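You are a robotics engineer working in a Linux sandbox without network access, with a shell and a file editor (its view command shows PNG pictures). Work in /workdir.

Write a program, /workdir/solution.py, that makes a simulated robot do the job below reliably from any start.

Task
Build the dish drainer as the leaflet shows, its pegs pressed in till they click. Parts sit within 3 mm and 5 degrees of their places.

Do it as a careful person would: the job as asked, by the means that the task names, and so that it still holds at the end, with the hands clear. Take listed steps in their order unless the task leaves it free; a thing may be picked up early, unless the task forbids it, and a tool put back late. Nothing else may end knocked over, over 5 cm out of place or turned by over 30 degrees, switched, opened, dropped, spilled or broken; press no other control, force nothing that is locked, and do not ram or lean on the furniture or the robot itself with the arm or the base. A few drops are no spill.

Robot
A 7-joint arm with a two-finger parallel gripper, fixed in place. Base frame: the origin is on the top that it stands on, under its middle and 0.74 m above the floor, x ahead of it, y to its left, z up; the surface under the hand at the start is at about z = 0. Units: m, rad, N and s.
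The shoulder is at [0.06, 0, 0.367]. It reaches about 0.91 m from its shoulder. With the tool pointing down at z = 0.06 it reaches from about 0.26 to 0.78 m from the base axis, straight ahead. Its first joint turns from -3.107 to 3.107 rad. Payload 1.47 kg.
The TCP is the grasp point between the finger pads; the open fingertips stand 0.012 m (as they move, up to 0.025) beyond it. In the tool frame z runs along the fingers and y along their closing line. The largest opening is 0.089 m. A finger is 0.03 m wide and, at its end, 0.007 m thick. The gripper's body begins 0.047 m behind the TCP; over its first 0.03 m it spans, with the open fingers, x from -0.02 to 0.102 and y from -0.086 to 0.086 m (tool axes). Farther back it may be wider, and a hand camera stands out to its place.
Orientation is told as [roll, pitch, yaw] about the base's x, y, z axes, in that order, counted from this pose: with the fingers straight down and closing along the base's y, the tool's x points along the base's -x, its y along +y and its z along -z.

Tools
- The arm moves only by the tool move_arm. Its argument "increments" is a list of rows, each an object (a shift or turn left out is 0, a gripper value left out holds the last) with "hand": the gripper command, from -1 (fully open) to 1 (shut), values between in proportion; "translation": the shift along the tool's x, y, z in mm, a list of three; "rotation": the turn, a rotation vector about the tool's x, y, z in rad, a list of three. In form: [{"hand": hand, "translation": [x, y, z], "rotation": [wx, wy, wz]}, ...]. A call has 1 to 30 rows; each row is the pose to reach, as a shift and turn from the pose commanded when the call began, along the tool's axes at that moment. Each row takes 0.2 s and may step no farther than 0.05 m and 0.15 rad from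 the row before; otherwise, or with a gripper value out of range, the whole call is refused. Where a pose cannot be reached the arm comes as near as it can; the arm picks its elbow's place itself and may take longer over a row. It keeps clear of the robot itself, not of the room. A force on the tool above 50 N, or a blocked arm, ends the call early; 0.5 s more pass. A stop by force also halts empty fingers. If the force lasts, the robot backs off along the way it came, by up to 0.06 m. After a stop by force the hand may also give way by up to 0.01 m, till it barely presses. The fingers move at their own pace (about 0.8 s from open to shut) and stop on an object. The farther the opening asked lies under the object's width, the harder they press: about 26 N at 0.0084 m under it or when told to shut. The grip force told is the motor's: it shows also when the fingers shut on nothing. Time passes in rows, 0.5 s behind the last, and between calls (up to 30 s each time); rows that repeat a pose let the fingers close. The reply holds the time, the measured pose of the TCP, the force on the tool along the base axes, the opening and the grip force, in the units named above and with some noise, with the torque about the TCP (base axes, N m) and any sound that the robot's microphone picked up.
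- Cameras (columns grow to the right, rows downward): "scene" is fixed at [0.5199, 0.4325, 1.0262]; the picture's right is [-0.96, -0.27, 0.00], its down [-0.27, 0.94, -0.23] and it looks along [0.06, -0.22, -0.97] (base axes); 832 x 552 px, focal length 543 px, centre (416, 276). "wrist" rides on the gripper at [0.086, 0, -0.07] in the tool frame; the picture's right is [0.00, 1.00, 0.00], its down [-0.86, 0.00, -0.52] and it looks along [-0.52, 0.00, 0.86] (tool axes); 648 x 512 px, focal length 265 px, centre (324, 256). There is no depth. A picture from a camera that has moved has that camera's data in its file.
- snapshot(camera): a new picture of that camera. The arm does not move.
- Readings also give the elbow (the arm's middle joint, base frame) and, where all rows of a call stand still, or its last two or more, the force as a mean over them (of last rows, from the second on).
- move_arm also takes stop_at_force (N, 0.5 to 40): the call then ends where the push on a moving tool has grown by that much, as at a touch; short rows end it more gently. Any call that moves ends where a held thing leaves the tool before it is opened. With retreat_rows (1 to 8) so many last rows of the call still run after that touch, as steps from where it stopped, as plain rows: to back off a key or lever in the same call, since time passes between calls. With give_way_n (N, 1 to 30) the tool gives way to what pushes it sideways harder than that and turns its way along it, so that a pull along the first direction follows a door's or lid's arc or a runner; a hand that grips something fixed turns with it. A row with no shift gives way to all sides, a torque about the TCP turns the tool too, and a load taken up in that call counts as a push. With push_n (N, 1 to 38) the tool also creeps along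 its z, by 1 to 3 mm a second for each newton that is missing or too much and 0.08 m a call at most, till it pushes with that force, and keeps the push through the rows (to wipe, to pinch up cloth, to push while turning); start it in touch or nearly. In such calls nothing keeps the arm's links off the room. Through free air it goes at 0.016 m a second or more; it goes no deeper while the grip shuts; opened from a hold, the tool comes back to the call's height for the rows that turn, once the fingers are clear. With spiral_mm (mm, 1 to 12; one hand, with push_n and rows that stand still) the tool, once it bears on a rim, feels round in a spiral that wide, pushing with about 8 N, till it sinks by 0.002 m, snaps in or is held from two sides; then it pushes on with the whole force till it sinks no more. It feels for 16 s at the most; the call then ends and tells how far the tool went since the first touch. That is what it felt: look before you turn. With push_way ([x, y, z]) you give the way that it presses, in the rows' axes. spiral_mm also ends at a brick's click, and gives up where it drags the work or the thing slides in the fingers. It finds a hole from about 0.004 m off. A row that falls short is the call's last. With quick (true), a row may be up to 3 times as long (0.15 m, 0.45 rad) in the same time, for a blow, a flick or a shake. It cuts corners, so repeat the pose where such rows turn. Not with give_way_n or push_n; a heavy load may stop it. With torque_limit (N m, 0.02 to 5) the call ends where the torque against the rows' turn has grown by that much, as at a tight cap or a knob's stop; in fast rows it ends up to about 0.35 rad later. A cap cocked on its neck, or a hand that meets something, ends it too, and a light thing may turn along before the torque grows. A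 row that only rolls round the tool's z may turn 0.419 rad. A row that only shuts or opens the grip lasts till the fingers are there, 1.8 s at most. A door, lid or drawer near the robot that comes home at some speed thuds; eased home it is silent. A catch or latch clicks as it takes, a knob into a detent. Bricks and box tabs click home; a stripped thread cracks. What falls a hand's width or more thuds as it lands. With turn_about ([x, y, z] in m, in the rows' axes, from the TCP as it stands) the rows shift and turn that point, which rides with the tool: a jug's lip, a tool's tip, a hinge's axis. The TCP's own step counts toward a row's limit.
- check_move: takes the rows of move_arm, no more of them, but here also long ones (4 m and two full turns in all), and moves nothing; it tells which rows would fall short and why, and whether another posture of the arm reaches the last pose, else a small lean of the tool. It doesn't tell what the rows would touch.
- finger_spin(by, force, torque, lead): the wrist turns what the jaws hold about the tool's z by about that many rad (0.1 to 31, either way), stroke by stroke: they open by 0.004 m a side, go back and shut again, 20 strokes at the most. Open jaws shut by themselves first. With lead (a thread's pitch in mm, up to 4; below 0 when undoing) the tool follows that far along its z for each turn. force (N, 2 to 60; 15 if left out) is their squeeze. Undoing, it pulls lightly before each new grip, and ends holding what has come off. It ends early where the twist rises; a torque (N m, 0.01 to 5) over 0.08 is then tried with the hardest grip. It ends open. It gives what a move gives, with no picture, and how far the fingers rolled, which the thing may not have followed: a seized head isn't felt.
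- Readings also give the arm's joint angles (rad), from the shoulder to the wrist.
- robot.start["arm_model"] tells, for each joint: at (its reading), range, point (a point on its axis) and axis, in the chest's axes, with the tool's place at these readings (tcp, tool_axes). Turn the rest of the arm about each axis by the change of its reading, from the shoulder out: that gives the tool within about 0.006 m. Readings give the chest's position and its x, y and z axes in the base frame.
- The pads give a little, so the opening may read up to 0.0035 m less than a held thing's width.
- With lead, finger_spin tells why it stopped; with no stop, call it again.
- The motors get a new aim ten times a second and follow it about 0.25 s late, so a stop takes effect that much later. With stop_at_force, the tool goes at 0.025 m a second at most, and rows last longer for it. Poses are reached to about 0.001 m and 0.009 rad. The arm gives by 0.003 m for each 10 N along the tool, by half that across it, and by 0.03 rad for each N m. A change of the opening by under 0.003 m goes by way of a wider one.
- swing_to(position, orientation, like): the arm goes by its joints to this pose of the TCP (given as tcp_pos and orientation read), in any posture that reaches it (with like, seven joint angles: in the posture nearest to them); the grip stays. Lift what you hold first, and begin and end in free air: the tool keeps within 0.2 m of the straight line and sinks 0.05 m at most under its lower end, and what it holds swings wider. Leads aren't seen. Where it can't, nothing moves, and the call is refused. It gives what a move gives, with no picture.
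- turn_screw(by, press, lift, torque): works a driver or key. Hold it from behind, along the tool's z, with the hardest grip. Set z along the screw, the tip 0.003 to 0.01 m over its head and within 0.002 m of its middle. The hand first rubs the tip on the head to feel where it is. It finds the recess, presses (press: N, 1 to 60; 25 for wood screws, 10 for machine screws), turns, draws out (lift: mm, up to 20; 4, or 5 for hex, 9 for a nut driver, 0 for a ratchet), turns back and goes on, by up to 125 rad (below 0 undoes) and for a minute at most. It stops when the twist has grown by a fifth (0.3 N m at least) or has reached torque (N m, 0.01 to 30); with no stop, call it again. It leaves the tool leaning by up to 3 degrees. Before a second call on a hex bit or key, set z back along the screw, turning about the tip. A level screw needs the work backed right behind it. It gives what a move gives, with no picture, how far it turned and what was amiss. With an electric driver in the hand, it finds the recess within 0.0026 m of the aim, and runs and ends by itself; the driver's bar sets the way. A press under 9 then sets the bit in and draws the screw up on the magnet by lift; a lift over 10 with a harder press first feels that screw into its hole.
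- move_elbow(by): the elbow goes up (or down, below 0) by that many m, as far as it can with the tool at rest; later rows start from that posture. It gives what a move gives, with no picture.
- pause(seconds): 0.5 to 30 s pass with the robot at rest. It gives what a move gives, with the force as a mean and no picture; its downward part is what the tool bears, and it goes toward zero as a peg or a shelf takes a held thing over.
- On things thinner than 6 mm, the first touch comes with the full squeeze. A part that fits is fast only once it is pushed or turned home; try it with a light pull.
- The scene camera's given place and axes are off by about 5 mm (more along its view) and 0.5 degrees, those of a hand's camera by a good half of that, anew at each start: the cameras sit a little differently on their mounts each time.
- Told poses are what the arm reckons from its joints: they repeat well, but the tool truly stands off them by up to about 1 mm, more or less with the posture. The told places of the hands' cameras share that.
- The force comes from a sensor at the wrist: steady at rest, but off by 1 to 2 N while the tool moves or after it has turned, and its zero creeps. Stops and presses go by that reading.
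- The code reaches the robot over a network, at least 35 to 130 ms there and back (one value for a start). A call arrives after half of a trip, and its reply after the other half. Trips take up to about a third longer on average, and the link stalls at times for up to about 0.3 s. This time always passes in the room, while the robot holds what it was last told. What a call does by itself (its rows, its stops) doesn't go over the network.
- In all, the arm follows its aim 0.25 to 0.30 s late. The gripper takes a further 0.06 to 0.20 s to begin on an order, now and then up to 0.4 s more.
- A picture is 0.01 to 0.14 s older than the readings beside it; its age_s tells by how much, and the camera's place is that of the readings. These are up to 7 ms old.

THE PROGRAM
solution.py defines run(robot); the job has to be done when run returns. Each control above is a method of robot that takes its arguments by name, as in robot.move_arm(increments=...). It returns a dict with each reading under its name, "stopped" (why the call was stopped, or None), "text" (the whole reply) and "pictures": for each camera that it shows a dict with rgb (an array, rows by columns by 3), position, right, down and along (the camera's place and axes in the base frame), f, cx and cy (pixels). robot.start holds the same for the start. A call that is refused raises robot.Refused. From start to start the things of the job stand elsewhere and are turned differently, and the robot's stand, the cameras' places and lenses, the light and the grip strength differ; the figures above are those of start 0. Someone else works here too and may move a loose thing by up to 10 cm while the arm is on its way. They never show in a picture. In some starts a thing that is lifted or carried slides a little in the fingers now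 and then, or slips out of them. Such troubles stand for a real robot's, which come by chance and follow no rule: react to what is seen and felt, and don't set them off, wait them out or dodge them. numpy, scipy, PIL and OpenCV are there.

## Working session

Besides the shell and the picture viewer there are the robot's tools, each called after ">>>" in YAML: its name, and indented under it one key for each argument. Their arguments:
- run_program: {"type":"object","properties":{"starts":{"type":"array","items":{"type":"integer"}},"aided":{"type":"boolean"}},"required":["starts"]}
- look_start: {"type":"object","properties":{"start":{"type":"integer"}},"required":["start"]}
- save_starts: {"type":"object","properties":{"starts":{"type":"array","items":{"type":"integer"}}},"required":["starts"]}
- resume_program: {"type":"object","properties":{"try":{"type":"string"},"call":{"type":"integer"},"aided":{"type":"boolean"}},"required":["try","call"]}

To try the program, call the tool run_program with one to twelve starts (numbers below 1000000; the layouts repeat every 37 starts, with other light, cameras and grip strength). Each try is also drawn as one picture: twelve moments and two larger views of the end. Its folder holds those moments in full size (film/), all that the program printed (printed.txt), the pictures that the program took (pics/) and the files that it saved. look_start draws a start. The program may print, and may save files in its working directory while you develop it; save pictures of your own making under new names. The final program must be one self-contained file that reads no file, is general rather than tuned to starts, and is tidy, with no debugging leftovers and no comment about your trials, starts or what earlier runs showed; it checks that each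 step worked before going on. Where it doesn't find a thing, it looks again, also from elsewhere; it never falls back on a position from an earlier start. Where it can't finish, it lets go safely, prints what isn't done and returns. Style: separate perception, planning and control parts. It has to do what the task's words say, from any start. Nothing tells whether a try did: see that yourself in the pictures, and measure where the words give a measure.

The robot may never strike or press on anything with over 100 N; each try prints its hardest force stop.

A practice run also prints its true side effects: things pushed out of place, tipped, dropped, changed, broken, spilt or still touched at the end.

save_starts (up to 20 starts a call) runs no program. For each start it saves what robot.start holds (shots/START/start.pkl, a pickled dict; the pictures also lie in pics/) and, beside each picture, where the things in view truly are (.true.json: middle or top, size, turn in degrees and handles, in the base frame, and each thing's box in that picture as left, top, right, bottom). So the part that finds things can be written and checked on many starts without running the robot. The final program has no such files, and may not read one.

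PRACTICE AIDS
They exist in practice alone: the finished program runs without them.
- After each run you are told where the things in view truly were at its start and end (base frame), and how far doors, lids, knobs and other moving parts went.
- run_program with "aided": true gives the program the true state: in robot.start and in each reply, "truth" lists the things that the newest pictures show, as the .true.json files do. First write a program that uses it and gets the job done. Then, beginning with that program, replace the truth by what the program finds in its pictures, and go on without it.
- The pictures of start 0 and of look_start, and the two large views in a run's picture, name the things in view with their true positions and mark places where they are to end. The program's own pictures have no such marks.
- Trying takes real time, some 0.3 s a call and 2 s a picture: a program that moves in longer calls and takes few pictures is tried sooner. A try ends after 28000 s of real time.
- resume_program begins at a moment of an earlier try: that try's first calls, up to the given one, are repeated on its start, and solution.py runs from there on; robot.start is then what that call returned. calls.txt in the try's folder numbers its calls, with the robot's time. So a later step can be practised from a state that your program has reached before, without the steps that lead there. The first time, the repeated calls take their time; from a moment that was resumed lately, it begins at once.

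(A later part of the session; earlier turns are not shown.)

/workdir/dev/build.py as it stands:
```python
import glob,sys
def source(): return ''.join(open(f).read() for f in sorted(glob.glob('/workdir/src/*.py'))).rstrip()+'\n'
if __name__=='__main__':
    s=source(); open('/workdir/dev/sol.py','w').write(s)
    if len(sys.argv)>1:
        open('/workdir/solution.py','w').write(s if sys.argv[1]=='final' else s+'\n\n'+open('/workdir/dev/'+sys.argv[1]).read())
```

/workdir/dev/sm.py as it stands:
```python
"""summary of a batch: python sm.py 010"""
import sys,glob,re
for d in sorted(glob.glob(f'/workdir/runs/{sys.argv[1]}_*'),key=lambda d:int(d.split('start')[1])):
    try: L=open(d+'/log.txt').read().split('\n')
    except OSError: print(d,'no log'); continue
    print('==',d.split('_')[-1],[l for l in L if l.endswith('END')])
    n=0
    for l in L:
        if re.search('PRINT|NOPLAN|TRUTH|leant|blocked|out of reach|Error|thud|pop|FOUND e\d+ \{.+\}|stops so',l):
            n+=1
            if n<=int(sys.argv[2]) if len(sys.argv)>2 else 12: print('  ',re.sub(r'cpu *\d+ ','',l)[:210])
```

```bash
                return view
        raise Trouble("the base can't be found")

    def follow_board(self, views, held=None):
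        if not self.scene.follow_board(views, held):
            raise Trouble("the base can't be made out")

    def survey(self):
        """Finds the base and all parts, with more pictures from further out if some are missing."""
        scene = self.scene
        if self.calibrated:
            views = self.look_from(self.SURVEY)
            self.follow_board(views)
            scene.recheck(views)
        else:
            views = [self.find_base()] + self.look_from(self.SURVEY)
            self.calibrated = scene.calibrate(views)
            if not self.calibrated:
                raise Trouble("the base can't be measured")
        scene.find_parts(views)
        if any(map(scene.missing, STEPS)):
            scene.find_parts(views + self.look_from(self.WIDER_SURVEY))
        scene.note_holders()

    def inspect(self):
        views = self.look_from(self.INSPECTION)
        self.follow_board(views)
        self.scene.recheck(views)

    def check_seated(self, part, seat):
        """Looks at a part that was just let go, from beside it."""
        arm, scene = self.arm, self.scene
        aside = arm.aim[:3, 1] * [0.05, 0.05, 0] * np.sign(arm.aim[0, 1] + arm.aim[1, 1])
        self.go_to(self.planner.kinematics.within_reach(shifted(arm.aim, aside + 0.015 * Z)))
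        views = [self.look()]
        self.follow_board(views)
        score = refit(part, views, scene.others(part), freedom((0.7, 0.7, 2.5), 1.2), scene.random)
        if score < Scene.LIKELY or not scene.sits_in(part, seat):
            raise Trouble(f"the {part.shape.name} doesn't look seated")

    def check_before_taking(self, part):
        scene, before = self.scene, Body(part.shape, part.pose)
        score = refit(part, [self.look()], scene.others(part), freedom((2, 2, 0.7), (0.7, 0.7, 1.5)), scene.random)
        part.pose = nearest_twin(part.shape, part.pose, before.pose)
        if score < Scene.LIKELY or np.linalg.norm(part.middle - before.middle) > 8 * MM:
            raise Trouble(f"the {part.shape.name} is not where it was")

    def check_in_hand(self):
        """Finds how the held part has slid or turned between the pads, and where the base now is."""
        arm, scene, part = self.arm, self.scene, self.arm.part
        views, axes = [self.look()], arm.pose[:3, :3]
        edge_on = part.shape is FIN and arm.grasp.width < 0.01
        leeway = freedom((0.5, 0.6, 2), 0.5, axes) if edge_on else freedom((2, 0.6, 4), (0.8, 4, 0.8), axes)
        for widening in (1, 2.5):
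            trial = Body(part.shape, part.pose)
            if refit(trial, views, scene.others(part), leeway * widening, scene.random) > Scene.LIKELY:
                part.pose = nearest_twin(part.shape, trial.pose, part.pose)
                arm.note_grip()
                break
        scene.follow_board(views, part)


class Handler:
    """Takes a part, carries it and puts it in."""

    LIFT = 28 * MM

    def __init__(self, arm, scene, planner, observer):
        self.arm, self.scene, self.planner, self.observer = arm, scene, planner, observer
        self.origin = None

    def line_up(self, plan):
        """Hovers over the part and looks at it from there; tells whether the plan still holds."""
        self.arm.set_opening(plan.grasp.opening)
        self.observer.go_to(backed_off(plan.part.pose @ plan.grasp.entry, plan.grasp.depth + Planner.HOVER))
        self.observer.check_before_taking(plan.part)
        return self.planner.can_take(plan)

    def reach_in(self, part, grasp):
        """Brings the open fingers round the part; where they meet the ground, leaves them room to close."""
        arm, target = self.arm, part.pose @ grasp.entry
        arm.move(backed_off(target, grasp.depth + 6 * MM), step=0.01)
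        free = arm.feel(target[:3, 3] - arm.pose[:3, 3], 8)
        if np.linalg.norm(target[:3, 3] - arm.pose[:3, 3]) > 3.5 * MM:
            raise Trouble(f"the fingers were held up on their way to the {part.shape.name}")
        sinking = (fingertip_reach(grasp.width) - fingertip_reach(grasp.opening)) * -target[2, 2]
        if grasp.skims and free:
            arm.feel(-(sinking + 3.5 * MM) * Z, 4)
        if grasp.skims or not free:
            arm.move(shifted(arm.aim, (sinking + 0.5 * MM) * Z))

    def take(self, part, grasp):
        """Grips the part and lifts it clear. Askew pads would wedge a fin in its slot, so they pinch lightly at first."""
        arm, target = self.arm, part.pose @ grasp.entry
        self.origin = part.pose
        self.planner.shunned.append(target)
        self.reach_in(part, grasp)
        off = inverse(target) @ arm.pose
        hold = grasp.hold @ frame(off[:3, 3] * [1, 0, 1], turn(rotvec_of(off[:3, :3]) * Y))
        wedges = part.shape is FIN and abs(grasp.cant) > 6 * DEG and part.pose[2, 2] > 0.99
        arm.close(part, grasp, hold, grasp.first_touch - 3.5 * MM if wedges else 0)
        eased = 9 * MM if wedges else 0
        loose = not wedges or arm.feel(eased * Z, 12)
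        arm.set_opening(0)
        if not (loose and arm.feel((self.LIFT - eased) * Z, 15)):
            arm.open(grasp.opening)
            raise Trouble(f"the {part.shape.name} is stuck")
        self.planner.shunned.pop()

    def carry(self, pose):
        """Takes the held part to a pose."""
        arm = self.arm
        tool = pose @ arm.hold
        arm.move(*self.planner.carry_route(arm.aim, tool, arm.opening, arm.part, arm.hold), tool, step=0.03)

    def over_seat(self, plan, height):
        return shifted(nearest_twin(plan.part.shape, self.scene.seat_pose(plan.seat), plan.goal), height * Z)

    def height(self, plan):
        return plan.part.pose[2, 3] - self.over_seat(plan, 0)[2, 3]

    def insert(self, plan, search):
        """Lines the held part up over its seat and feels it in; tells whether it went in."""
        arm, entry = self.arm, plan.seat.entry
        self.carry(self.over_seat(plan, entry + 14 * MM))
        self.observer.check_in_hand()
        arm.settle(self.over_seat(plan, entry + 4 * MM) @ arm.hold)
        arm.clicked = False
        for force in (8, 13):
            if self.height(plan) > 1.5 * MM:
                arm.feel(-(self.height(plan) + 1 * MM) * Z, force)
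        if search and self.height(plan) > entry - 5 * MM:
            arm.feel_round(10, 3.5 * MM)
        if self.height(plan) > entry - 5 * MM:
            return False
        if plan.part.shape is PEG and not arm.clicked:
            arm.feel(-(self.height(plan) + 6 * MM) * Z, 20)
        return True

    def put_in(self, plan):
        for attempt in range(4):
            if self.insert(plan, search=attempt > 0):
                return
            self.arm.feel((plan.seat.entry + 8 * MM - self.height(plan)) * Z, 20)
        raise Trouble(f"the {plan.part.shape.name} doesn't go in")

    def set_down(self, pose):
        """Lowers the held part to a pose, till it touches."""
        self.carry(shifted(pose, 0.02 * Z))
        self.arm.feel(-0.024 * Z, 4)

    def let_go(self):
        arm, grasp = self.arm, self.arm.grasp
        if arm.reply["ft_force"][2] > 4:
            arm.move(shifted(arm.pose, 0.5 * MM * Z))
        arm.open(grasp.release)
        arm.move(backed_off(arm.aim, grasp.depth + Planner.HOVER), step=0.015)

    def press_home(self, peg, seat):
        """Presses on a peg's cap with the shut fingertips till it clicks."""
        arm = self.arm
        top = apply(self.scene.seat_pose(seat), Z * (PEG.bounds[0, 1, 2] + fingertip_reach(0)))
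        touch = tool_pose(top, math.pi)
        arm.set_opening(0)
        self.observer.go_to(shifted(touch, 0.03 * Z))
        arm.settle(shifted(touch, 0.014 * Z))
        arm.feel(-0.024 * Z, 24)
        arm.move(shifted(touch, 0.04 * Z), step=0.02)
        peg.pose = self.scene.seat_pose(seat)

    def carry_out(self, plan):
        """Takes the part to its seat or stopover and lets it go there."""
        self.take(plan.part, plan.grasp)
        if plan.seat.entry:
            self.put_in(plan)
        else:
            self.set_down(self.over_seat(plan, 0))
        self.let_go()
        plan.part.pose = self.over_seat(plan, 0)
        if plan.part.shape is PEG and plan.seat in SEATS and not self.arm.clicked:
            self.press_home(plan.part, plan.seat)

    def back_away(self):
        """Puts a held part back, or at least down, and draws the open hand clear."""
        arm = self.arm
        if arm.part:
            with contextlib.suppress(Trouble):
                self.set_down(self.origin)
        if arm.part:
            arm.feel(-max(arm.part.skin()[:, 2].min() - self.scene.table, MM) * Z, 4)
        arm.open(min(FULL_OPENING, max(arm.opening + 10 * MM, arm.grasp.release if arm.grasp else 0)))
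        arm.feel(-0.045 * arm.aim[:3, 2], 20)


class Builder:
    """Goes through the steps of the leaflet, and looks afresh whenever something goes amiss."""

    PATIENCE = 8

    def __init__(self, robot):
        kinematics = Kinematics(robot.start)
        self.arm, self.scene = Arm(robot, kinematics), Scene()
        self.planner = Planner(kinematics, self.scene)
        self.observer = Observer(self.arm, self.scene, self.planner)
        self.handler = Handler(self.arm, self.scene, self.planner, self.observer)

    def left_to_do(self):
        """How many of each part are not yet seated, in the leaflet's order. Rails that bear fins are in place."""
        left = {shape: len(self.scene.open_seats(shape)) for shape in STEPS} if self.scene.base else dict(STEPS)
        if left[FIN] < STEPS[FIN]:
            left[RAIL] = 0
        return {shape: count for shape, count in left.items() if count}

    def seat_one(self, shape):
        """Seats one more part, or takes it a stage nearer to that."""
        scene = self.scene
        if shape is PEG:
            for peg, seat in itertools.product(scene.loose_parts(PEG), scene.open_seats(PEG)):
                if scene.sits_in(peg, seat, 9 * MM):
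                    self.handler.press_home(peg, seat)
                    return self.observer.check_seated(peg, seat)
        for _ in range(3):
            plan = self.planner.next_plan(shape)
            if self.handler.line_up(plan):
                break
        else:
            raise Trouble(f"no grip on the {shape.name} stays within reach")
        self.handler.carry_out(plan)
        if plan.seat in SEATS:
            self.observer.check_seated(plan.part, plan.seat)
        else:
            self.observer.survey()

    def build(self):
        """Works till the drainer stands and has been looked over, or till it makes no more headway."""
        fewest, idle, surveyed = math.inf, 0, False
        while idle < self.PATIENCE:
            try:
                if not surveyed:
                    self.observer.survey()
                    surveyed = True
                if self.left_to_do():
                    self.seat_one(next(iter(self.left_to_do())))
                if not self.left_to_do():
                    self.observer.inspect()
                    if not self.left_to_do():
                        return
                    surveyed = False
            except Trouble as trouble:
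                print(f"Looking again: {trouble}.")
                surveyed = False
                with contextlib.suppress(Trouble):
                    self.handler.back_away()
            left = sum(self.left_to_do().values())
            fewest, idle = min(fewest, left), 0 if left < fewest else idle + 1


def run(robot):
    builder = Builder(robot)
    builder.build()
    left = builder.left_to_do()
    if left:
        print("Not done, still to be seated: " + ", ".join(f"{count} x {shape.name}" for shape, count in left.items()) + ".")
    else:
        print("The drainer is built.")
E
sed -i 's/^import functools/import contextlib\nimport functools/' src/00_head.py
python3 - <<'E'
f='/workdir/dev/hooks.py'; s=open(f).read()
s=s.replace(",clutter=sc.clutter","")
s=s.replace("_wrap(Scene,'follow_base',lambda r,s,*a,**k:_log('base %.2f'%r,_p(s.base.pose)))\n","")
s=s.replace("""def _onplan(r,pl,part,goal,*a,**k):
    _events.append(('plan',_state(pl.scene),part.shape.name,part.pose,goal))
    if not r: return _log('NOPLAN e%d'%(len(_events)-1),part.shape.name,_p(part.pose))
    g=r[0];""","""def _onplan(r,pl,shape):
    part=r.part; g=r.grasp;""")
s=s.replace("yl(r[1]@g.hold))","yl(r.goal@g.hold),'' if r.seat in SEATS else 'STOPOVER %d'%STOPOVERS[shape].index(r.seat))")
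s=s.replace("_wrap(Planner,'pick_and_place',_onplan)","_wrap(Planner,'next_plan',_onplan,lambda pl,shape:_events.append(('plan',_state(pl.scene))))")
s=s.replace("lambda r,b,s,*a,**k:_log('INSERT',s.shape.name,np.round(misfit(b.arm.part,b.scene.seat_pose(s))[0]*1000,1).tolist(),","lambda r,b,p,*a,**k:_log('INSERT',r,p.part.shape.name,np.round(misfit(p.part,b.scene.seat_pose(p.seat))[0]*1000,1).tolist(),")
s=s.replace("r['tcp_pos'],'F'","r['tcp_pos'],'F'")
s=s.replace("_run=run\n","""def _onsend(r,arm,poses,**k):
    _L.seek(_L.tell()-1); _L.write(' lag %s\\n'%np.round((arm.pose-arm.aim)[:3,3]*1000,1).tolist())
_wrap(Arm,'_send',_onsend)
_wrap(Arm,'swing',_onsend)
_run=run
""")
open(f,'w').write(s)
f='/workdir/dev/dv.py'; s=open(f).read(); s=s.replace("; sc.clutter=st['clutter']",""); open(f,'w').write(s)
E
cd dev; cat > t.py <<'E'
from dv import *
R=Run('010_start1')
ev=R.events[1]; V=[R.view(n) for n in ev[1]]; sc=R.scene(1); sc.parts=[]
t=time.time(); sc.find_parts(V); print(time.time()-t)
for p in sc.parts: print(p.shape.name,show(p.pose),round(likeness(p,V,sc.others(p)),2))
sc.note_holders()
pl=Planner(Kinematics(R.start),sc)
for sh in STEPS:
    while sc.open_seats(sh):
        t=time.time(); p=pl.next_plan(sh); g=p.grasp
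        up=shifted(p.part.pose@g.entry,0.028*Z); r=pl.carry_route(up,shifted(p.goal,(p.seat.entry+0.014)*Z)@g.hold,g.width,p.part,g.hold)
        print(sh.name,round(time.time()-t,1),g.depth,round(g.cant/DEG),up[:3,3],[x[:3,3] for x in r]); p.part.pose=p.goal
V,pre,post,oth,lee=R.refit(36)
print(refit(pre,V,oth,lee,sc.random),show(pre.pose))
sheet([draw(V[0],[pre],oth,mask=True,k=1)],1)
E
./py t.py
```

```text
12.87826418876648
peg [313.86 232.22   6.52] [0.02 0.25 4.94] 0.78
peg [255.8  232.08   6.51] [-0.08  0.33 -2.99] 0.76
peg [197.76 231.97   6.53] [-0.17  0.27 -2.12] 0.75
peg [430.6  232.66   6.79] [ 0.32 -0.22 -8.46] 0.73
peg [371.44 233.25   6.73] [ 0.67  0.57 -1.14] 0.73
pot [197.38  54.98   6.33] [-0.17  0.5   6.51] 0.85
fin [734.46  95.34  15.49] [ 0.02 -0.32  0.1 ] 0.77
fin [768.38  95.48  15.48] [ 0.06 -0.14  0.06] 0.78
fin [802.83  95.46  14.95] [-0.04 -0.48  0.14] 0.8
fin [836.28  95.54  16.25] [-0.03 -0.07  0.09] 0.86
fin [870.21  95.46  16.51] [-0.13 -0.27 -0.  ] 0.86
rail [329.75  80.33   5.98] [ 0.8   0.66 90.01] 0.75
rail [271.9   80.27   5.97] [ 0.4   0.34 89.99] 0.75
rail 0.6 0.022 0 [0.3302 0.0803 0.0649] [array([0.3302, 0.0803, 0.0769]), array([0.5701, 0.0094, 0.0779])]
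rail 0.5 0.022 0 [0.2722 0.1313 0.065 ] [array([0.2807, 0.1365, 0.101 ]), array([0.5191, 0.0894, 0.101 ])]
fin 0.4 0.03 0 [0.7341 0.0953 0.1077] [array([0.7341, 0.0953, 0.1317]), array([0.5021, 0.0494, 0.1317])]
fin 0.4 0.03 0 [0.7682 0.0954 0.1076] [array([0.7682, 0.0954, 0.1316]), array([0.5361, 0.0494, 0.1316])]
fin 0.7 0.021 -8 [0.8002 0.0955 0.116 ] [array([0.8002, 0.0955, 0.152 ]), array([0.5701, 0.0494, 0.152 ])]
fin 1.1 0.015 -16 [0.8314 0.0956 0.1227] [array([0.8314, 0.0956, 0.1467]), array([0.6041, 0.0494, 0.1467])]
fin 1.5 0.015 -26 [0.8623 0.0956 0.1219] [array([0.8623, 0.0956, 0.1459]), array([0.6381, 0.0495, 0.1459])]
pot 1.8 0.044 0 [0.1976 0.0551 0.1077] [array([0.1976, 0.0551, 0.1077]), array([0.4198, 0.0406, 0.1183])]
peg 0.4 0.044 0 [0.4302 0.2322 0.1198] [array([0.4302, 0.2322, 0.1198]), array([0.646 , 0.1545, 0.1364])]
peg 0.4 0.044 0 [0.3723 0.2323 0.1197] [array([0.3723, 0.2323, 0.1197]), array([0.588 , 0.1544, 0.1364])]
peg 0.5 0.044 0 [0.3142 0.2322 0.1195] [array([0.3142, 0.2322, 0.1195]), array([0.53  , 0.1544, 0.1364])]
peg 0.5 0.044 0 [0.2563 0.2322 0.1195] [array([0.2563, 0.2322, 0.1195]), array([0.472 , 0.1544, 0.1364])]
peg 0.4 0.044 0 [0.1982 0.2322 0.1195] [array([0.1982, 0.2322, 0.1195]), array([0.414 , 0.1543, 0.1364])]
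0.6030268783310891 [419.81  39.87  45.64] [ -0.25  -1.36 -59.39]
```

```bash
cd /workdir/dev && ./py build.py hooks.py
```

```text
(no output)
```

>>> run_program:
  starts: [37,38,40,41,42,45,46,47,48,49,57,59]
  aided: true

```text
start 37: the program ran to its end; ended at 454 s after 309 calls; force stops 0; side effects: none; picture: runs/011_start37/film.png
truly, at the start (base frame, m): slotted rail middle [0.33, 0.13, 0.022], turned -90.0 degrees; slotted rail middle [0.272, 0.13, 0.022], turned -90.0 degrees; plate fin middle [0.87, 0.145, 0.048], turned -180.0 degrees; plate fin middle [0.836, 0.145, 0.048], turned -180.0 degrees; plate fin middle [0.802, 0.145, 0.048], turned -180.0 degrees; plate fin middle [0.768, 0.145, 0.048], turned -180.0 degrees; plate fin middle [0.734, 0.145, 0.048], turned -180.0 degrees; cutlery pot middle [0.198, 0.105, 0.056], turned -180.0 degrees; cup peg middle [0.43, 0.282, 0.054], turned -180.0 degrees; cup peg middle [0.372, 0.282, 0.054], turned -180.0 degrees; cup peg middle [0.314, 0.282, 0.054], turned -180.0 degrees; cup peg middle [0.256, 0.282, 0.054], turned -180.0 degrees; cup peg middle [0.198, 0.282, 0.054], turned -180.0 degrees; drainer base middle [0.53, 0.13, 0.024], turned -180.0 degrees; grey work board middle [0.53, 0.165, 0.016], turned -180.0 degrees; dish drainer leaflet middle [0.487, -0.188, 0.133], turned 167.0 degrees
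truly, at the end (base frame, m): slotted rail middle [0.57, 0.058, 0.037], turned -180.0 degrees; slotted rail middle [0.571, 0.139, 0.037], turned 0.0 degrees; plate fin middle [0.639, 0.099, 0.066], turned 180.0 degrees; plate fin middle [0.605, 0.099, 0.066], turned 180.0 degrees; plate fin middle [0.57, 0.099, 0.066], turned 180.0 degrees; plate fin middle [0.536, 0.099, 0.066], turned 180.0 degrees; plate fin middle [0.502, 0.099, 0.066], turned 180.0 degrees; cutlery pot middle [0.198, 0.105, 0.056], turned -180.0 degrees; cup peg middle [0.43, 0.282, 0.054], turned -180.0 degrees; cup peg middle [0.372, 0.282, 0.054], turned -180.0 degrees; cup peg middle [0.314, 0.282, 0.054], turned -180.0 degrees; cup peg middle [0.256, 0.282, 0.054], turned -180.0 degrees; cup peg middle [0.198, 0.282, 0.054], turned -180.0 degrees; drainer base middle [0.53, 0.13, 0.024], turned -180.0 degrees; grey work board middle [0.53, 0.165, 0.016], turned -180.0 degrees; dish drainer leaflet middle [0.487, -0.188, 0.133], turned 167.0 degrees

start 38: the program ran to its end; ended at 459 s after 318 calls; force stops 0; side effects: none; picture: runs/011_start38/film.png
truly, at the start (base frame, m): slotted rail middle [0.33, 0.08, 0.022], turned -90.0 degrees; slotted rail middle [0.272, 0.08, 0.022], turned -90.0 degrees; plate fin middle [0.87, 0.095, 0.048], turned -180.0 degrees; plate fin middle [0.836, 0.095, 0.048], turned -180.0 degrees; plate fin middle [0.802, 0.095, 0.048], turned -180.0 degrees; plate fin middle [0.768, 0.095, 0.048], turned -180.0 degrees; plate fin middle [0.734, 0.095, 0.048], turned -180.0 degrees; cutlery pot middle [0.198, 0.055, 0.056], turned -180.0 degrees; cup peg middle [0.43, 0.232, 0.054], turned -180.0 degrees; cup peg middle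 [0.372, 0.232, 0.054], turned -180.0 degrees; cup peg middle [0.314, 0.232, 0.054], turned -180.0 degrees; cup peg middle [0.256, 0.232, 0.054], turned -180.0 degrees; cup peg middle [0.198, 0.232, 0.054], turned -180.0 degrees; drainer base middle [0.53, 0.08, 0.024], turned -180.0 degrees; grey work board middle [0.53, 0.115, 0.016], turned -180.0 degrees
truly, at the end (base frame, m): slotted rail middle [0.57, 0.008, 0.037], turned 180.0 degrees; slotted rail middle [0.57, 0.089, 0.037], turned 0.0 degrees; plate fin middle [0.638, 0.049, 0.066], turned -180.0 degrees; plate fin middle [0.604, 0.049, 0.066], turned 180.0 degrees; plate fin middle [0.57, 0.049, 0.066], turned 180.0 degrees; plate fin middle [0.536, 0.049, 0.066], turned 180.0 degrees; plate fin middle [0.502, 0.049, 0.066], turned 180.0 degrees; cutlery pot middle [0.198, 0.055, 0.056], turned -180.0 degrees; cup peg middle [0.43, 0.232, 0.054], turned -180.0 degrees; cup peg middle [0.372, 0.232, 0.054], turned -180.0 degrees; cup peg middle [0.314, 0.232, 0.054], turned -180.0 degrees; cup peg middle [0.256, 0.232, 0.054], turned -180.0 degrees; cup peg middle [0.198, 0.232, 0.054], turned -180.0 degrees; drainer base middle [0.53, 0.08, 0.024], turned -180.0 degrees; grey work board middle [0.53, 0.115, 0.016], turned -180.0 degrees; dish drainer leaflet middle [0.418, -0.243, 0.133], turned -177.0 degrees

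start 40: the program ran to its end; ended at 431 s after 311 calls; force stops 0; side effects: none; picture: runs/011_start40/film.png
truly, at the start (base frame, m): slotted rail middle [0.33, 0.03, 0.022], turned -90.0 degrees; slotted rail middle [0.272, 0.03, 0.022], turned -90.0 degrees; plate fin middle [0.87, 0.045, 0.048], turned -180.0 degrees; plate fin middle [0.836, 0.045, 0.048], turned -180.0 degrees; plate fin middle [0.802, 0.045, 0.048], turned -180.0 degrees; plate fin middle [0.768, 0.045, 0.048], turned -180.0 degrees; plate fin middle [0.734, 0.045, 0.048], turned -180.0 degrees; cutlery pot middle [0.198, 0.005, 0.056], turned -180.0 degrees; cup peg middle [0.43, 0.182, 0.054], turned -180.0 degrees; cup peg middle [0.372, 0.182, 0.054], turned -180.0 degrees; cup peg middle [0.314, 0.182, 0.054], turned -180.0 degrees; cup peg middle [0.256, 0.182, 0.054], turned -180.0 degrees; cup peg middle [0.198, 0.182, 0.054], turned -180.0 degrees; drainer base middle [0.53, 0.03, 0.024], turned -180.0 degrees; grey work board middle [0.53, 0.065, 0.016], turned -180.0 degrees; dish drainer leaflet middle [0.542, -0.231, 0.133], turned 172.0 degrees
truly, at the end (base frame, m): slotted rail middle [0.57, -0.042, 0.037], turned 180.0 degrees; slotted rail middle [0.57, 0.039, 0.037], turned 0.0 degrees; plate fin middle [0.637, -0.001, 0.066], turned 180.0 degrees; plate fin middle [0.603, -0.001, 0.066], turned 180.0 degrees; plate fin middle [0.57, -0.001, 0.066], turned 180.0 degrees; plate fin middle [0.535, -0.001, 0.066], turned 180.0 degrees; plate fin middle [0.502, -0.001, 0.066], turned 180.0 degrees; cutlery pot middle [0.198, 0.005, 0.056], turned -180.0 degrees; cup peg middle [0.43, 0.182, 0.054], turned -180.0 degrees; cup peg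 middle [0.372, 0.182, 0.054], turned -180.0 degrees; cup peg middle [0.314, 0.182, 0.054], turned -180.0 degrees; cup peg middle [0.256, 0.182, 0.054], turned -180.0 degrees; cup peg middle [0.198, 0.182, 0.054], turned -180.0 degrees; drainer base middle [0.53, 0.03, 0.024], turned -180.0 degrees; grey work board middle [0.53, 0.065, 0.016], turned -180.0 degrees; dish drainer leaflet middle [0.542, -0.231, 0.133], turned 172.0 degrees

start 41: the program ran to its end; ended at 449 s after 312 calls; force stops 0; side effects: none; picture: runs/011_start41/film.png
truly, at the start (base frame, m): slotted rail middle [0.33, 0.03, 0.022], turned -90.0 degrees; slotted rail middle [0.272, 0.03, 0.022], turned -90.0 degrees; plate fin middle [0.87, 0.045, 0.048], turned -180.0 degrees; plate fin middle [0.836, 0.045, 0.048], turned -180.0 degrees; plate fin middle [0.802, 0.045, 0.048], turned -180.0 degrees; plate fin middle [0.768, 0.045, 0.048], turned -180.0 degrees; plate fin middle [0.734, 0.045, 0.048], turned -180.0 degrees; cutlery pot middle [0.198, 0.005, 0.056], turned -180.0 degrees; cup peg middle [0.43, 0.182, 0.054], turned -180.0 degrees; cup peg middle [0.372, 0.182, 0.054], turned -180.0 degrees; cup peg middle [0.314, 0.182, 0.054], turned -180.0 degrees; cup peg middle [0.256, 0.182, 0.054], turned -180.0 degrees; cup peg middle [0.198, 0.182, 0.054], turned -180.0 degrees; dish drainer leaflet middle [0.454, -0.208, 0.133], turned -179.0 degrees; drainer base middle [0.53, 0.03, 0.024], turned -180.0 degrees; grey work board middle [0.53, 0.065, 0.016], turned -180.0 degrees
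truly, at the end (base frame, m): slotted rail middle [0.57, -0.042, 0.037], turned -180.0 degrees; slotted rail middle [0.57, 0.038, 0.037], turned 0.0 degrees; plate fin middle [0.638, -0.001, 0.066], turned -180.0 degrees; plate fin middle [0.604, -0.001, 0.066], turned -180.0 degrees; plate fin middle [0.57, -0.001, 0.066], turned -180.0 degrees; plate fin middle [0.536, -0.001, 0.066], turned 180.0 degrees; plate fin middle [0.502, -0.001, 0.066], turned -180.0 degrees; cutlery pot middle [0.198, 0.005, 0.056], turned -180.0 degrees; cup peg middle [0.43, 0.182, 0.054], turned -180.0 degrees; cup peg middle [0.372, 0.182, 0.054], turned -180.0 degrees; cup peg middle [0.314, 0.182, 0.054], turned -180.0 degrees; cup peg middle [0.256, 0.182, 0.054], turned -180.0 degrees; cup peg middle [0.198, 0.182, 0.054], turned -180.0 degrees; drainer base middle [0.53, 0.03, 0.024], turned -180.0 degrees; grey work board middle [0.53, 0.065, 0.016], turned -180.0 degrees; dish drainer leaflet middle [0.454, -0.208, 0.133], turned -179.0 degrees

start 42: the program ran to its end; ended at 458 s after 301 calls; force stops 0; side effects: none; picture: runs/011_start42/film.png
truly, at the start (base frame, m): slotted rail middle [0.33, 0.03, 0.022], turned -90.0 degrees; slotted rail middle [0.272, 0.03, 0.022], turned -90.0 degrees; plate fin middle [0.87, 0.045, 0.048], turned -180.0 degrees; plate fin middle [0.836, 0.045, 0.048], turned -180.0 degrees; plate fin middle [0.802, 0.045, 0.048], turned -180.0 degrees; plate fin middle [0.768, 0.045, 0.048], turned -180.0 degrees; plate fin middle [0.734, 0.045, 0.048], turned -180.0 degrees; cutlery pot middle [0.198, 0.005, 0.056], turned -180.0 degrees; cup peg middle [0.43, 0.182, 0.054], turned -180.0 degrees; cup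 peg middle [0.372, 0.182, 0.054], turned -180.0 degrees; cup peg middle [0.314, 0.182, 0.054], turned -180.0 degrees; cup peg middle [0.256, 0.182, 0.054], turned -180.0 degrees; cup peg middle [0.198, 0.182, 0.054], turned -180.0 degrees; dish drainer leaflet middle [0.528, -0.273, 0.133], turned 179.0 degrees; drainer base middle [0.53, 0.03, 0.024], turned -180.0 degrees
truly, at the end (base frame, m): slotted rail middle [0.57, -0.042, 0.037], turned -180.0 degrees; slotted rail middle [0.57, 0.039, 0.037], turned 0.0 degrees; plate fin middle [0.848, 0.048, 0.035], turned 20.0 degrees; plate fin middle [0.604, -0.001, 0.066], turned -180.0 degrees; plate fin middle [0.57, -0.001, 0.066], turned -180.0 degrees; plate fin middle [0.536, -0.001, 0.066], turned -180.0 degrees; plate fin middle [0.502, -0.001, 0.066], turned -180.0 degrees; cutlery pot middle [0.198, 0.005, 0.056], turned -180.0 degrees; cup peg middle [0.43, 0.182, 0.054], turned -180.0 degrees; cup peg middle [0.372, 0.182, 0.054], turned -180.0 degrees; cup peg middle [0.314, 0.182, 0.054], turned -180.0 degrees; cup peg middle [0.256, 0.182, 0.054], turned -180.0 degrees; cup peg middle [0.198, 0.182, 0.054], turned -180.0 degrees; drainer base middle [0.53, 0.03, 0.024], turned -180.0 degrees; grey work board middle [0.53, 0.065, 0.016], turned -180.0 degrees; dish drainer leaflet middle [0.528, -0.273, 0.133], turned 179.0 degrees

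start 45: the program ran to its end; ended at 433 s after 310 calls; force stops 0; side effects: none; picture: runs/011_start45/film.png
truly, at the start (base frame, m): slotted rail middle [0.33, 0.08, 0.022], turned -90.0 degrees; slotted rail middle [0.272, 0.08, 0.022], turned -90.0 degrees; plate fin middle [0.87, 0.095, 0.048], turned -180.0 degrees; plate fin middle [0.836, 0.095, 0.048], turned -180.0 degrees; plate fin middle [0.802, 0.095, 0.048], turned -180.0 degrees; plate fin middle [0.768, 0.095, 0.048], turned -180.0 degrees; plate fin middle [0.734, 0.095, 0.048], turned -180.0 degrees; cutlery pot middle [0.198, 0.055, 0.056], turned -180.0 degrees; cup peg middle [0.43, 0.232, 0.054], turned -180.0 degrees; cup peg middle [0.372, 0.232, 0.054], turned -180.0 degrees; cup peg middle [0.314, 0.232, 0.054], turned -180.0 degrees; cup peg middle [0.256, 0.232, 0.054], turned -180.0 degrees; cup peg middle [0.198, 0.232, 0.054], turned -180.0 degrees
truly, at the end (base frame, m): slotted rail middle [0.57, 0.008, 0.037], turned 180.0 degrees; slotted rail middle [0.57, 0.089, 0.037], turned 0.0 degrees; plate fin middle [0.638, 0.049, 0.066], turned 180.0 degrees; plate fin middle [0.603, 0.048, 0.066], turned 180.0 degrees; plate fin middle [0.57, 0.049, 0.066], turned 180.0 degrees; plate fin middle [0.535, 0.049, 0.066], turned 180.0 degrees; plate fin middle [0.501, 0.049, 0.066], turned 180.0 degrees; cutlery pot middle [0.198, 0.055, 0.056], turned -180.0 degrees; cup peg middle [0.43, 0.232, 0.054], turned -180.0 degrees; cup peg middle [0.372, 0.232, 0.054], turned -180.0 degrees; cup peg middle [0.314, 0.232, 0.054], turned -180.0 degrees; cup peg middle [0.256, 0.232, 0.054], turned -180.0 degrees; cup peg middle [0.198, 0.232, 0.054],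 turned -180.0 degrees; drainer base middle [0.53, 0.08, 0.024], turned -180.0 degrees; grey work board middle [0.53, 0.115, 0.016], turned -180.0 degrees; dish drainer leaflet middle [0.628, -0.221, 0.133], turned 169.0 degrees

start 46: the program ran to its end; ended at 447 s after 311 calls; force stops 0; side effects: none; picture: runs/011_start46/film.png
truly, at the start (base frame, m): slotted rail middle [0.33, 0.03, 0.022], turned -90.0 degrees; slotted rail middle [0.272, 0.03, 0.022], turned -90.0 degrees; plate fin middle [0.87, 0.045, 0.048], turned -180.0 degrees; plate fin middle [0.836, 0.045, 0.048], turned -180.0 degrees; plate fin middle [0.802, 0.045, 0.048], turned -180.0 degrees; plate fin middle [0.768, 0.045, 0.048], turned -180.0 degrees; plate fin middle [0.734, 0.045, 0.048], turned -180.0 degrees; cutlery pot middle [0.198, 0.005, 0.056], turned -180.0 degrees; cup peg middle [0.43, 0.182, 0.054], turned -180.0 degrees; cup peg middle [0.372, 0.182, 0.054], turned -180.0 degrees; cup peg middle [0.314, 0.182, 0.054], turned -180.0 degrees; cup peg middle [0.256, 0.182, 0.054], turned -180.0 degrees; cup peg middle [0.198, 0.182, 0.054], turned -180.0 degrees; grey work board middle [0.53, 0.065, 0.016], turned -180.0 degrees; drainer base middle [0.53, 0.03, 0.024], turned -180.0 degrees
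truly, at the end (base frame, m): slotted rail middle [0.57, -0.042, 0.037], turned -180.0 degrees; slotted rail middle [0.57, 0.039, 0.037], turned 0.0 degrees; plate fin middle [0.638, -0.001, 0.066], turned -180.0 degrees; plate fin middle [0.604, -0.001, 0.066], turned -180.0 degrees; plate fin middle [0.57, -0.001, 0.066], turned -180.0 degrees; plate fin middle [0.536, -0.001, 0.066], turned -180.0 degrees; plate fin middle [0.502, -0.001, 0.066], turned -180.0 degrees; cutlery pot middle [0.198, 0.005, 0.056], turned -180.0 degrees; cup peg middle [0.43, 0.182, 0.054], turned -180.0 degrees; cup peg middle [0.372, 0.182, 0.054], turned -180.0 degrees; cup peg middle [0.314, 0.182, 0.054], turned -180.0 degrees; cup peg middle [0.256, 0.182, 0.054], turned -180.0 degrees; cup peg middle [0.198, 0.182, 0.054], turned -180.0 degrees; drainer base middle [0.53, 0.03, 0.024], turned -180.0 degrees; grey work board middle [0.53, 0.065, 0.016], turned -180.0 degrees; dish drainer leaflet middle [0.537, -0.278, 0.133], turned -165.0 degrees

start 47: the program ran to its end; ended at 601 s after 394 calls; force stops 0; side effects: none; picture: runs/011_start47/film.png
truly, at the start (base frame, m): slotted rail middle [0.33, 0.03, 0.022], turned -90.0 degrees; slotted rail middle [0.272, 0.03, 0.022], turned -90.0 degrees; plate fin middle [0.87, 0.045, 0.048], turned -180.0 degrees; plate fin middle [0.836, 0.045, 0.048], turned -180.0 degrees; plate fin middle [0.802, 0.045, 0.048], turned -180.0 degrees; plate fin middle [0.768, 0.045, 0.048], turned -180.0 degrees; plate fin middle [0.734, 0.045, 0.048], turned -180.0 degrees; cutlery pot middle [0.198, 0.005, 0.056], turned -180.0 degrees; cup peg middle [0.43, 0.182, 0.054], turned -180.0 degrees;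 cup peg middle [0.372, 0.182, 0.054], turned -180.0 degrees; cup peg middle [0.314, 0.182, 0.054], turned -180.0 degrees; cup peg middle [0.256, 0.182, 0.054], turned -180.0 degrees; cup peg middle [0.198, 0.182, 0.054], turned -180.0 degrees; dish drainer leaflet middle [0.611, -0.279, 0.133], turned 167.0 degrees; drainer base middle [0.53, 0.03, 0.024], turned -180.0 degrees; grey work board middle [0.53, 0.065, 0.016], turned -180.0 degrees
truly, at the end (base frame, m): slotted rail middle [0.567, -0.048, 0.037], turned -180.0 degrees; slotted rail middle [0.566, 0.032, 0.037], turned 0.0 degrees; plate fin middle [0.635, -0.007, 0.066], turned -180.0 degrees; plate fin middle [0.601, -0.008, 0.066], turned -180.0 degrees; plate fin middle [0.567, -0.008, 0.066], turned -180.0 degrees; plate fin middle [0.533, -0.008, 0.066], turned -180.0 degrees; plate fin middle [0.499, -0.008, 0.066], turned -180.0 degrees; cutlery pot middle [0.279, 0.02, 0.037], turned -89.0 degrees; cup peg middle [0.418, 0.173, 0.054], turned -177.0 degrees; cup peg middle [0.36, 0.172, 0.054], turned -178.0 degrees; cup peg middle [0.302, 0.172, 0.054], turned -177.0 degrees; cup peg middle [0.244, 0.171, 0.054], turned -178.0 degrees; cup peg middle [0.186, 0.17, 0.054], turned -174.0 degrees; drainer base middle [0.526, 0.023, 0.024], turned -180.0 degrees; grey work board middle [0.526, 0.058, 0.016], turned -180.0 degrees; dish drainer leaflet middle [0.611, -0.279, 0.133], turned 167.0 degrees

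start 48: the program ran to its end; ended at 549 s after 339 calls; force stops 0; side effects: none; picture: runs/011_start48/film.png
truly, at the start (base frame, m): slotted rail middle [0.33, 0.03, 0.022], turned -90.0 degrees; slotted rail middle [0.272, 0.03, 0.022], turned -90.0 degrees; plate fin middle [0.87, 0.045, 0.048], turned -180.0 degrees; plate fin middle [0.836, 0.045, 0.048], turned -180.0 degrees; plate fin middle [0.802, 0.045, 0.048], turned -180.0 degrees; plate fin middle [0.768, 0.045, 0.048], turned -180.0 degrees; plate fin middle [0.734, 0.045, 0.048], turned -180.0 degrees; cutlery pot middle [0.198, 0.005, 0.056], turned -180.0 degrees; cup peg middle [0.43, 0.182, 0.054], turned -180.0 degrees; cup peg middle [0.372, 0.182, 0.054], turned -180.0 degrees; cup peg middle [0.314, 0.182, 0.054], turned -180.0 degrees; cup peg middle [0.256, 0.182, 0.054], turned -180.0 degrees; cup peg middle [0.198, 0.182, 0.054], turned -180.0 degrees; drainer base middle [0.53, 0.03, 0.024], turned -180.0 degrees; grey work board middle [0.53, 0.065, 0.016], turned -180.0 degrees; dish drainer leaflet middle [0.655, -0.23, 0.133], turned 178.0 degrees
truly, at the end (base frame, m): slotted rail middle [0.57, -0.042, 0.037], turned -180.0 degrees; slotted rail middle [0.57, 0.039, 0.037], turned 0.0 degrees; plate fin middle [0.604, -0.001, 0.066], turned -180.0 degrees; plate fin middle [0.57, -0.002, 0.066], turned -180.0 degrees; plate fin middle [0.779, 0.045, 0.035], turned 101.0 degrees; plate fin middle [0.536, -0.001, 0.066], turned -180.0 degrees; plate fin middle [0.502, -0.001, 0.066], turned -180.0 degrees; cutlery pot middle [0.198, 0.005, 0.056], turned -180.0 degrees; cup peg middle [0.43, 0.182, 0.054], turned -180.0 degrees; cup peg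 middle [0.372, 0.182, 0.054], turned -180.0 degrees; cup peg middle [0.314, 0.182, 0.054], turned -180.0 degrees; cup peg middle [0.256, 0.182, 0.054], turned -180.0 degrees; cup peg middle [0.198, 0.182, 0.054], turned -180.0 degrees; grey work board middle [0.53, 0.065, 0.016], turned -180.0 degrees; drainer base middle [0.53, 0.03, 0.024], turned -180.0 degrees; dish drainer leaflet middle [0.655, -0.23, 0.133], turned 178.0 degrees

start 49: the program ran to its end; ended at 450 s after 328 calls; force stops 0; side effects: none; picture: runs/011_start49/film.png
truly, at the start (base frame, m): slotted rail middle [0.33, -0.02, 0.022], turned -90.0 degrees; slotted rail middle [0.272, -0.02, 0.022], turned -90.0 degrees; plate fin middle [0.87, -0.005, 0.048], turned -180.0 degrees; plate fin middle [0.836, -0.005, 0.048], turned -180.0 degrees; plate fin middle [0.802, -0.005, 0.048], turned -180.0 degrees; plate fin middle [0.768, -0.005, 0.048], turned -180.0 degrees; plate fin middle [0.734, -0.005, 0.048], turned -180.0 degrees; cutlery pot middle [0.198, -0.045, 0.056], turned -180.0 degrees; cup peg middle [0.43, 0.132, 0.054], turned -180.0 degrees; cup peg middle [0.372, 0.132, 0.054], turned -180.0 degrees; cup peg middle [0.314, 0.132, 0.054], turned -180.0 degrees; cup peg middle [0.256, 0.132, 0.054], turned -180.0 degrees; cup peg middle [0.198, 0.132, 0.054], turned -180.0 degrees; drainer base middle [0.53, -0.02, 0.024], turned -180.0 degrees; grey work board middle [0.53, 0.015, 0.016], turned -180.0 degrees
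truly, at the end (base frame, m): slotted rail middle [0.57, -0.092, 0.037], turned 0.0 degrees; slotted rail middle [0.57, -0.012, 0.037], turned 180.0 degrees; plate fin middle [0.638, -0.052, 0.066], turned 180.0 degrees; plate fin middle [0.604, -0.052, 0.066], turned 180.0 degrees; plate fin middle [0.57, -0.052, 0.066], turned 180.0 degrees; plate fin middle [0.536, -0.051, 0.066], turned 180.0 degrees; plate fin middle [0.502, -0.052, 0.066], turned 180.0 degrees; cutlery pot middle [0.421, -0.06, 0.071], turned 150.0 degrees; cup peg middle [0.647, 0.054, 0.069], turned 166.0 degrees; cup peg middle [0.589, 0.054, 0.069], turned 150.0 degrees; cup peg middle [0.531, 0.054, 0.069], turned 149.0 degrees; cup peg middle [0.473, 0.054, 0.069], turned 149.0 degrees; cup peg middle [0.415, 0.054, 0.069], turned 150.0 degrees; drainer base middle [0.53, -0.02, 0.024], turned -180.0 degrees; grey work board middle [0.53, 0.015, 0.016], turned -180.0 degrees; dish drainer leaflet middle [0.595, -0.306, 0.133], turned -172.0 degrees

start 57: the program ran to its end; ended at 460 s after 305 calls; force stops 0; side effects: none; picture: runs/011_start57/film.png
truly, at the start (base frame, m): slotted rail middle [0.396, 0.254, 0.011], turned 175.0 degrees; slotted rail middle [0.272, 0.03, 0.022], turned -90.0 degrees; plate fin middle [0.87, 0.045, 0.048], turned -180.0 degrees; plate fin middle [0.836, 0.045, 0.048], turned -180.0 degrees; plate fin middle [0.802, 0.045, 0.048], turned -180.0 degrees; plate fin middle [0.768, 0.045, 0.048], turned -180.0 degrees; plate fin middle [0.734, 0.045, 0.048], turned -180.0 degrees; cutlery pot middle [0.198, 0.005, 0.056], turned -180.0 degrees; cup peg middle [0.43, 0.182, 0.054], turned -180.0 degrees; cup peg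 middle [0.372, 0.182, 0.054], turned -180.0 degrees; cup peg middle [0.314, 0.182, 0.054], turned -180.0 degrees; cup peg middle [0.256, 0.182, 0.054], turned -180.0 degrees; cup peg middle [0.198, 0.182, 0.054], turned -180.0 degrees; grey work board middle [0.53, 0.065, 0.016], turned -180.0 degrees; drainer base middle [0.53, 0.03, 0.024], turned -180.0 degrees
truly, at the end (base frame, m): slotted rail middle [0.57, 0.039, 0.037], turned 0.0 degrees; slotted rail middle [0.57, -0.042, 0.037], turned 0.0 degrees; plate fin middle [0.638, -0.001, 0.066], turned -180.0 degrees; plate fin middle [0.604, -0.001, 0.066], turned 180.0 degrees; plate fin middle [0.57, -0.001, 0.066], turned 180.0 degrees; plate fin middle [0.536, -0.001, 0.066], turned 180.0 degrees; plate fin middle [0.502, -0.001, 0.066], turned 180.0 degrees; cutlery pot middle [0.421, -0.01, 0.071], turned 135.0 degrees; cup peg middle [0.647, 0.104, 0.069], turned 165.0 degrees; cup peg middle [0.589, 0.104, 0.069], turned 165.0 degrees; cup peg middle [0.531, 0.104, 0.069], turned 164.0 degrees; cup peg middle [0.473, 0.104, 0.069], turned 151.0 degrees; cup peg middle [0.415, 0.104, 0.069], turned 150.0 degrees; drainer base middle [0.53, 0.03, 0.024], turned 180.0 degrees; grey work board middle [0.53, 0.065, 0.016], turned -180.0 degrees; dish drainer leaflet middle [0.625, -0.228, 0.133], turned -173.0 degrees

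start 59: the program ran to its end; ended at 441 s after 312 calls; force stops 0; side effects: none; picture: runs/011_start59/film.png
truly, at the start (base frame, m): slotted rail middle [0.33, 0.13, 0.022], turned -90.0 degrees; slotted rail middle [0.275, 0.146, 0.022], turned 92.0 degrees; plate fin middle [0.87, 0.145, 0.048], turned -180.0 degrees; plate fin middle [0.836, 0.145, 0.048], turned -180.0 degrees; plate fin middle [0.802, 0.145, 0.048], turned -180.0 degrees; plate fin middle [0.768, 0.145, 0.048], turned -180.0 degrees; plate fin middle [0.734, 0.145, 0.048], turned -180.0 degrees; cutlery pot middle [0.198, 0.105, 0.056], turned -180.0 degrees; cup peg middle [0.43, 0.282, 0.054], turned -180.0 degrees; cup peg middle [0.372, 0.282, 0.054], turned -180.0 degrees; cup peg middle [0.314, 0.282, 0.054], turned -180.0 degrees; cup peg middle [0.256, 0.282, 0.054], turned -180.0 degrees; cup peg middle [0.198, 0.282, 0.054], turned -180.0 degrees; drainer base middle [0.53, 0.13, 0.024], turned -180.0 degrees; grey work board middle [0.53, 0.165, 0.016], turned -180.0 degrees; dish drainer leaflet middle [0.438, -0.158, 0.133], turned -172.0 degrees
truly, at the end (base frame, m): slotted rail middle [0.57, 0.058, 0.037], turned 180.0 degrees; slotted rail middle [0.57, 0.139, 0.037], turned -180.0 degrees; plate fin middle [0.638, 0.099, 0.066], turned 180.0 degrees; plate fin middle [0.604, 0.099, 0.066], turned 180.0 degrees; plate fin middle [0.57, 0.099, 0.066], turned 180.0 degrees; plate fin middle [0.536, 0.099, 0.066], turned -180.0 degrees; plate fin middle [0.502, 0.099, 0.066], turned 180.0 degrees; cutlery pot middle [0.198, 0.105, 0.056], turned -180.0 degrees; cup peg middle [0.43, 0.282, 0.054], turned -180.0 degrees; cup peg middle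 [0.372, 0.282, 0.054], turned -180.0 degrees; cup peg middle [0.314, 0.282, 0.054], turned -180.0 degrees; cup peg middle [0.256, 0.282, 0.054], turned -180.0 degrees; cup peg middle [0.198, 0.282, 0.054], turned -180.0 degrees; drainer base middle [0.53, 0.13, 0.024], turned -180.0 degrees; grey work board middle [0.53, 0.165, 0.016], turned -180.0 degrees; dish drainer leaflet middle [0.438, -0.158, 0.133], turned -172.0 degrees
```

```bash
cd /workdir; python3 dev/sm.py 011 4 | cut -c1-150
```

```text
== start37 ['453.5 c309 cpu 59 END']
   220.4 c146 PRINT Looking again: no loose pot can be taken.
   252.5 c169 PRINT Looking again: no loose pot can be taken.
   285.1 c192 PRINT Looking again: no loose pot can be taken.
   318.8 c215 PRINT Looking again: no loose pot can be taken.
== start38 ['459.4 c318 cpu 60 END']
   233.2 c155 PRINT Looking again: no loose pot can be taken.
   263.6 c178 PRINT Looking again: no loose pot can be taken.
   295.6 c201 PRINT Looking again: no loose pot can be taken.
   329.5 c224 PRINT Looking again: no loose pot can be taken.
== start40 ['431.1 c311 cpu 59 END']
   209.2 c148 PRINT Looking again: no loose pot can be taken.
   240.7 c171 PRINT Looking again: no loose pot can be taken.
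   272.5 c194 PRINT Looking again: no loose pot can be taken.
   302.9 c217 PRINT Looking again: no loose pot can be taken.
== start41 ['449.1 c312 cpu 59 END']
   222.8 c149 PRINT Looking again: no loose pot can be taken.
   253.9 c172 PRINT Looking again: no loose pot can be taken.
   288.4 c195 PRINT Looking again: no loose pot can be taken.
   320.7 c218 PRINT Looking again: no loose pot can be taken.
== start42 ['457.6 c301 cpu 95 END']
   203.9 c138 PRINT Looking again: the fin slipped out of the fingers.
   211.6 c143 TRUTH elsewhere plate fin [0.848, 0.048, 0.035] 20.0 90
   234.4 c161 PRINT Looking again: no loose fin can be taken.
   284.2 c184 PRINT Looking again: no loose fin can be taken.
== start45 ['433.2 c310 cpu 59 END']
   212.4 c147 PRINT Looking again: no loose pot can be taken.
   242.6 c170 PRINT Looking again: no loose pot can be taken.
   273.4 c193 PRINT Looking again: no loose pot can be taken.
   304.9 c216 PRINT Looking again: no loose pot can be taken.
== start46 ['446.6 c311 cpu 58 END']
   218.0 c148 PRINT Looking again: no loose pot can be taken.
   249.5 c171 PRINT Looking again: no loose pot can be taken.
   282.4 c194 PRINT Looking again: no loose pot can be taken.
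   315.1 c217 PRINT Looking again: no loose pot can be taken.
== start47 ['601.2 c394 cpu102 END']
   222.1 c148 TRUTH elsewhere slotted rail [0.527, -0.046, 0.037] 180.0 0
   222.1 c148 TRUTH elsewhere slotted rail [0.527, 0.034, 0.037] 0.0 0
   222.1 c148 TRUTH elsewhere plate fin [0.561, -0.006, 0.066] 180.0 0
   222.1 c148 TRUTH elsewhere plate fin [0.527, -0.006, 0.066] 180.0 0
== start48 ['549.5 c339 cpu131 END']
   151.6 c100 PRINT Looking again: the fin slipped out of the fingers.
   159.3 c105 TRUTH elsewhere plate fin [0.779, 0.045, 0.035] 25.0 90
   263.2 c164 PRINT Looking again: no loose fin can be taken.
   298.6 c187 PRINT Looking again: no loose fin can be taken.
== start49 ['449.5 c328 cpu 59 END']
    80.2 c48 TRUTH elsewhere slotted rail [0.333, -0.037, 0.022] -109.0 0
    80.2 c48 PRINT Looking again: the rail is not where it was.
    88.2 c53 TRUTH elsewhere slotted rail [0.339, -0.039, 0.022] -106.0 0
   408.7 c297 PRINT Looking again: the peg doesn't look seated.
== start57 ['459.8 c305 cpu 60 END']
   110.7 c57 TRUTH elsewhere slotted rail [0.59, 0.181, 0.022] 1.0 0
   459.8 c305 PRINT The drainer is built.
== start59 ['440.9 c312 cpu 59 END']
   216.9 c149 PRINT Looking again: no loose pot can be taken.
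   247.8 c172 PRINT Looking again: no loose pot can be taken.
   278.9 c195 PRINT Looking again: no loose pot can be taken.
   312.9 c218 PRINT Looking again: no loose pot can be taken./workdir/dev/sm.py:9: SyntaxWarning: invalid escape sequence '\d'
  if re.search('PRINT|NOPLAN|TRUTH|leant|blocked|out of reach|Error|thud|pop|FOUND e\d+ \{.+\}|stops so',l):
```

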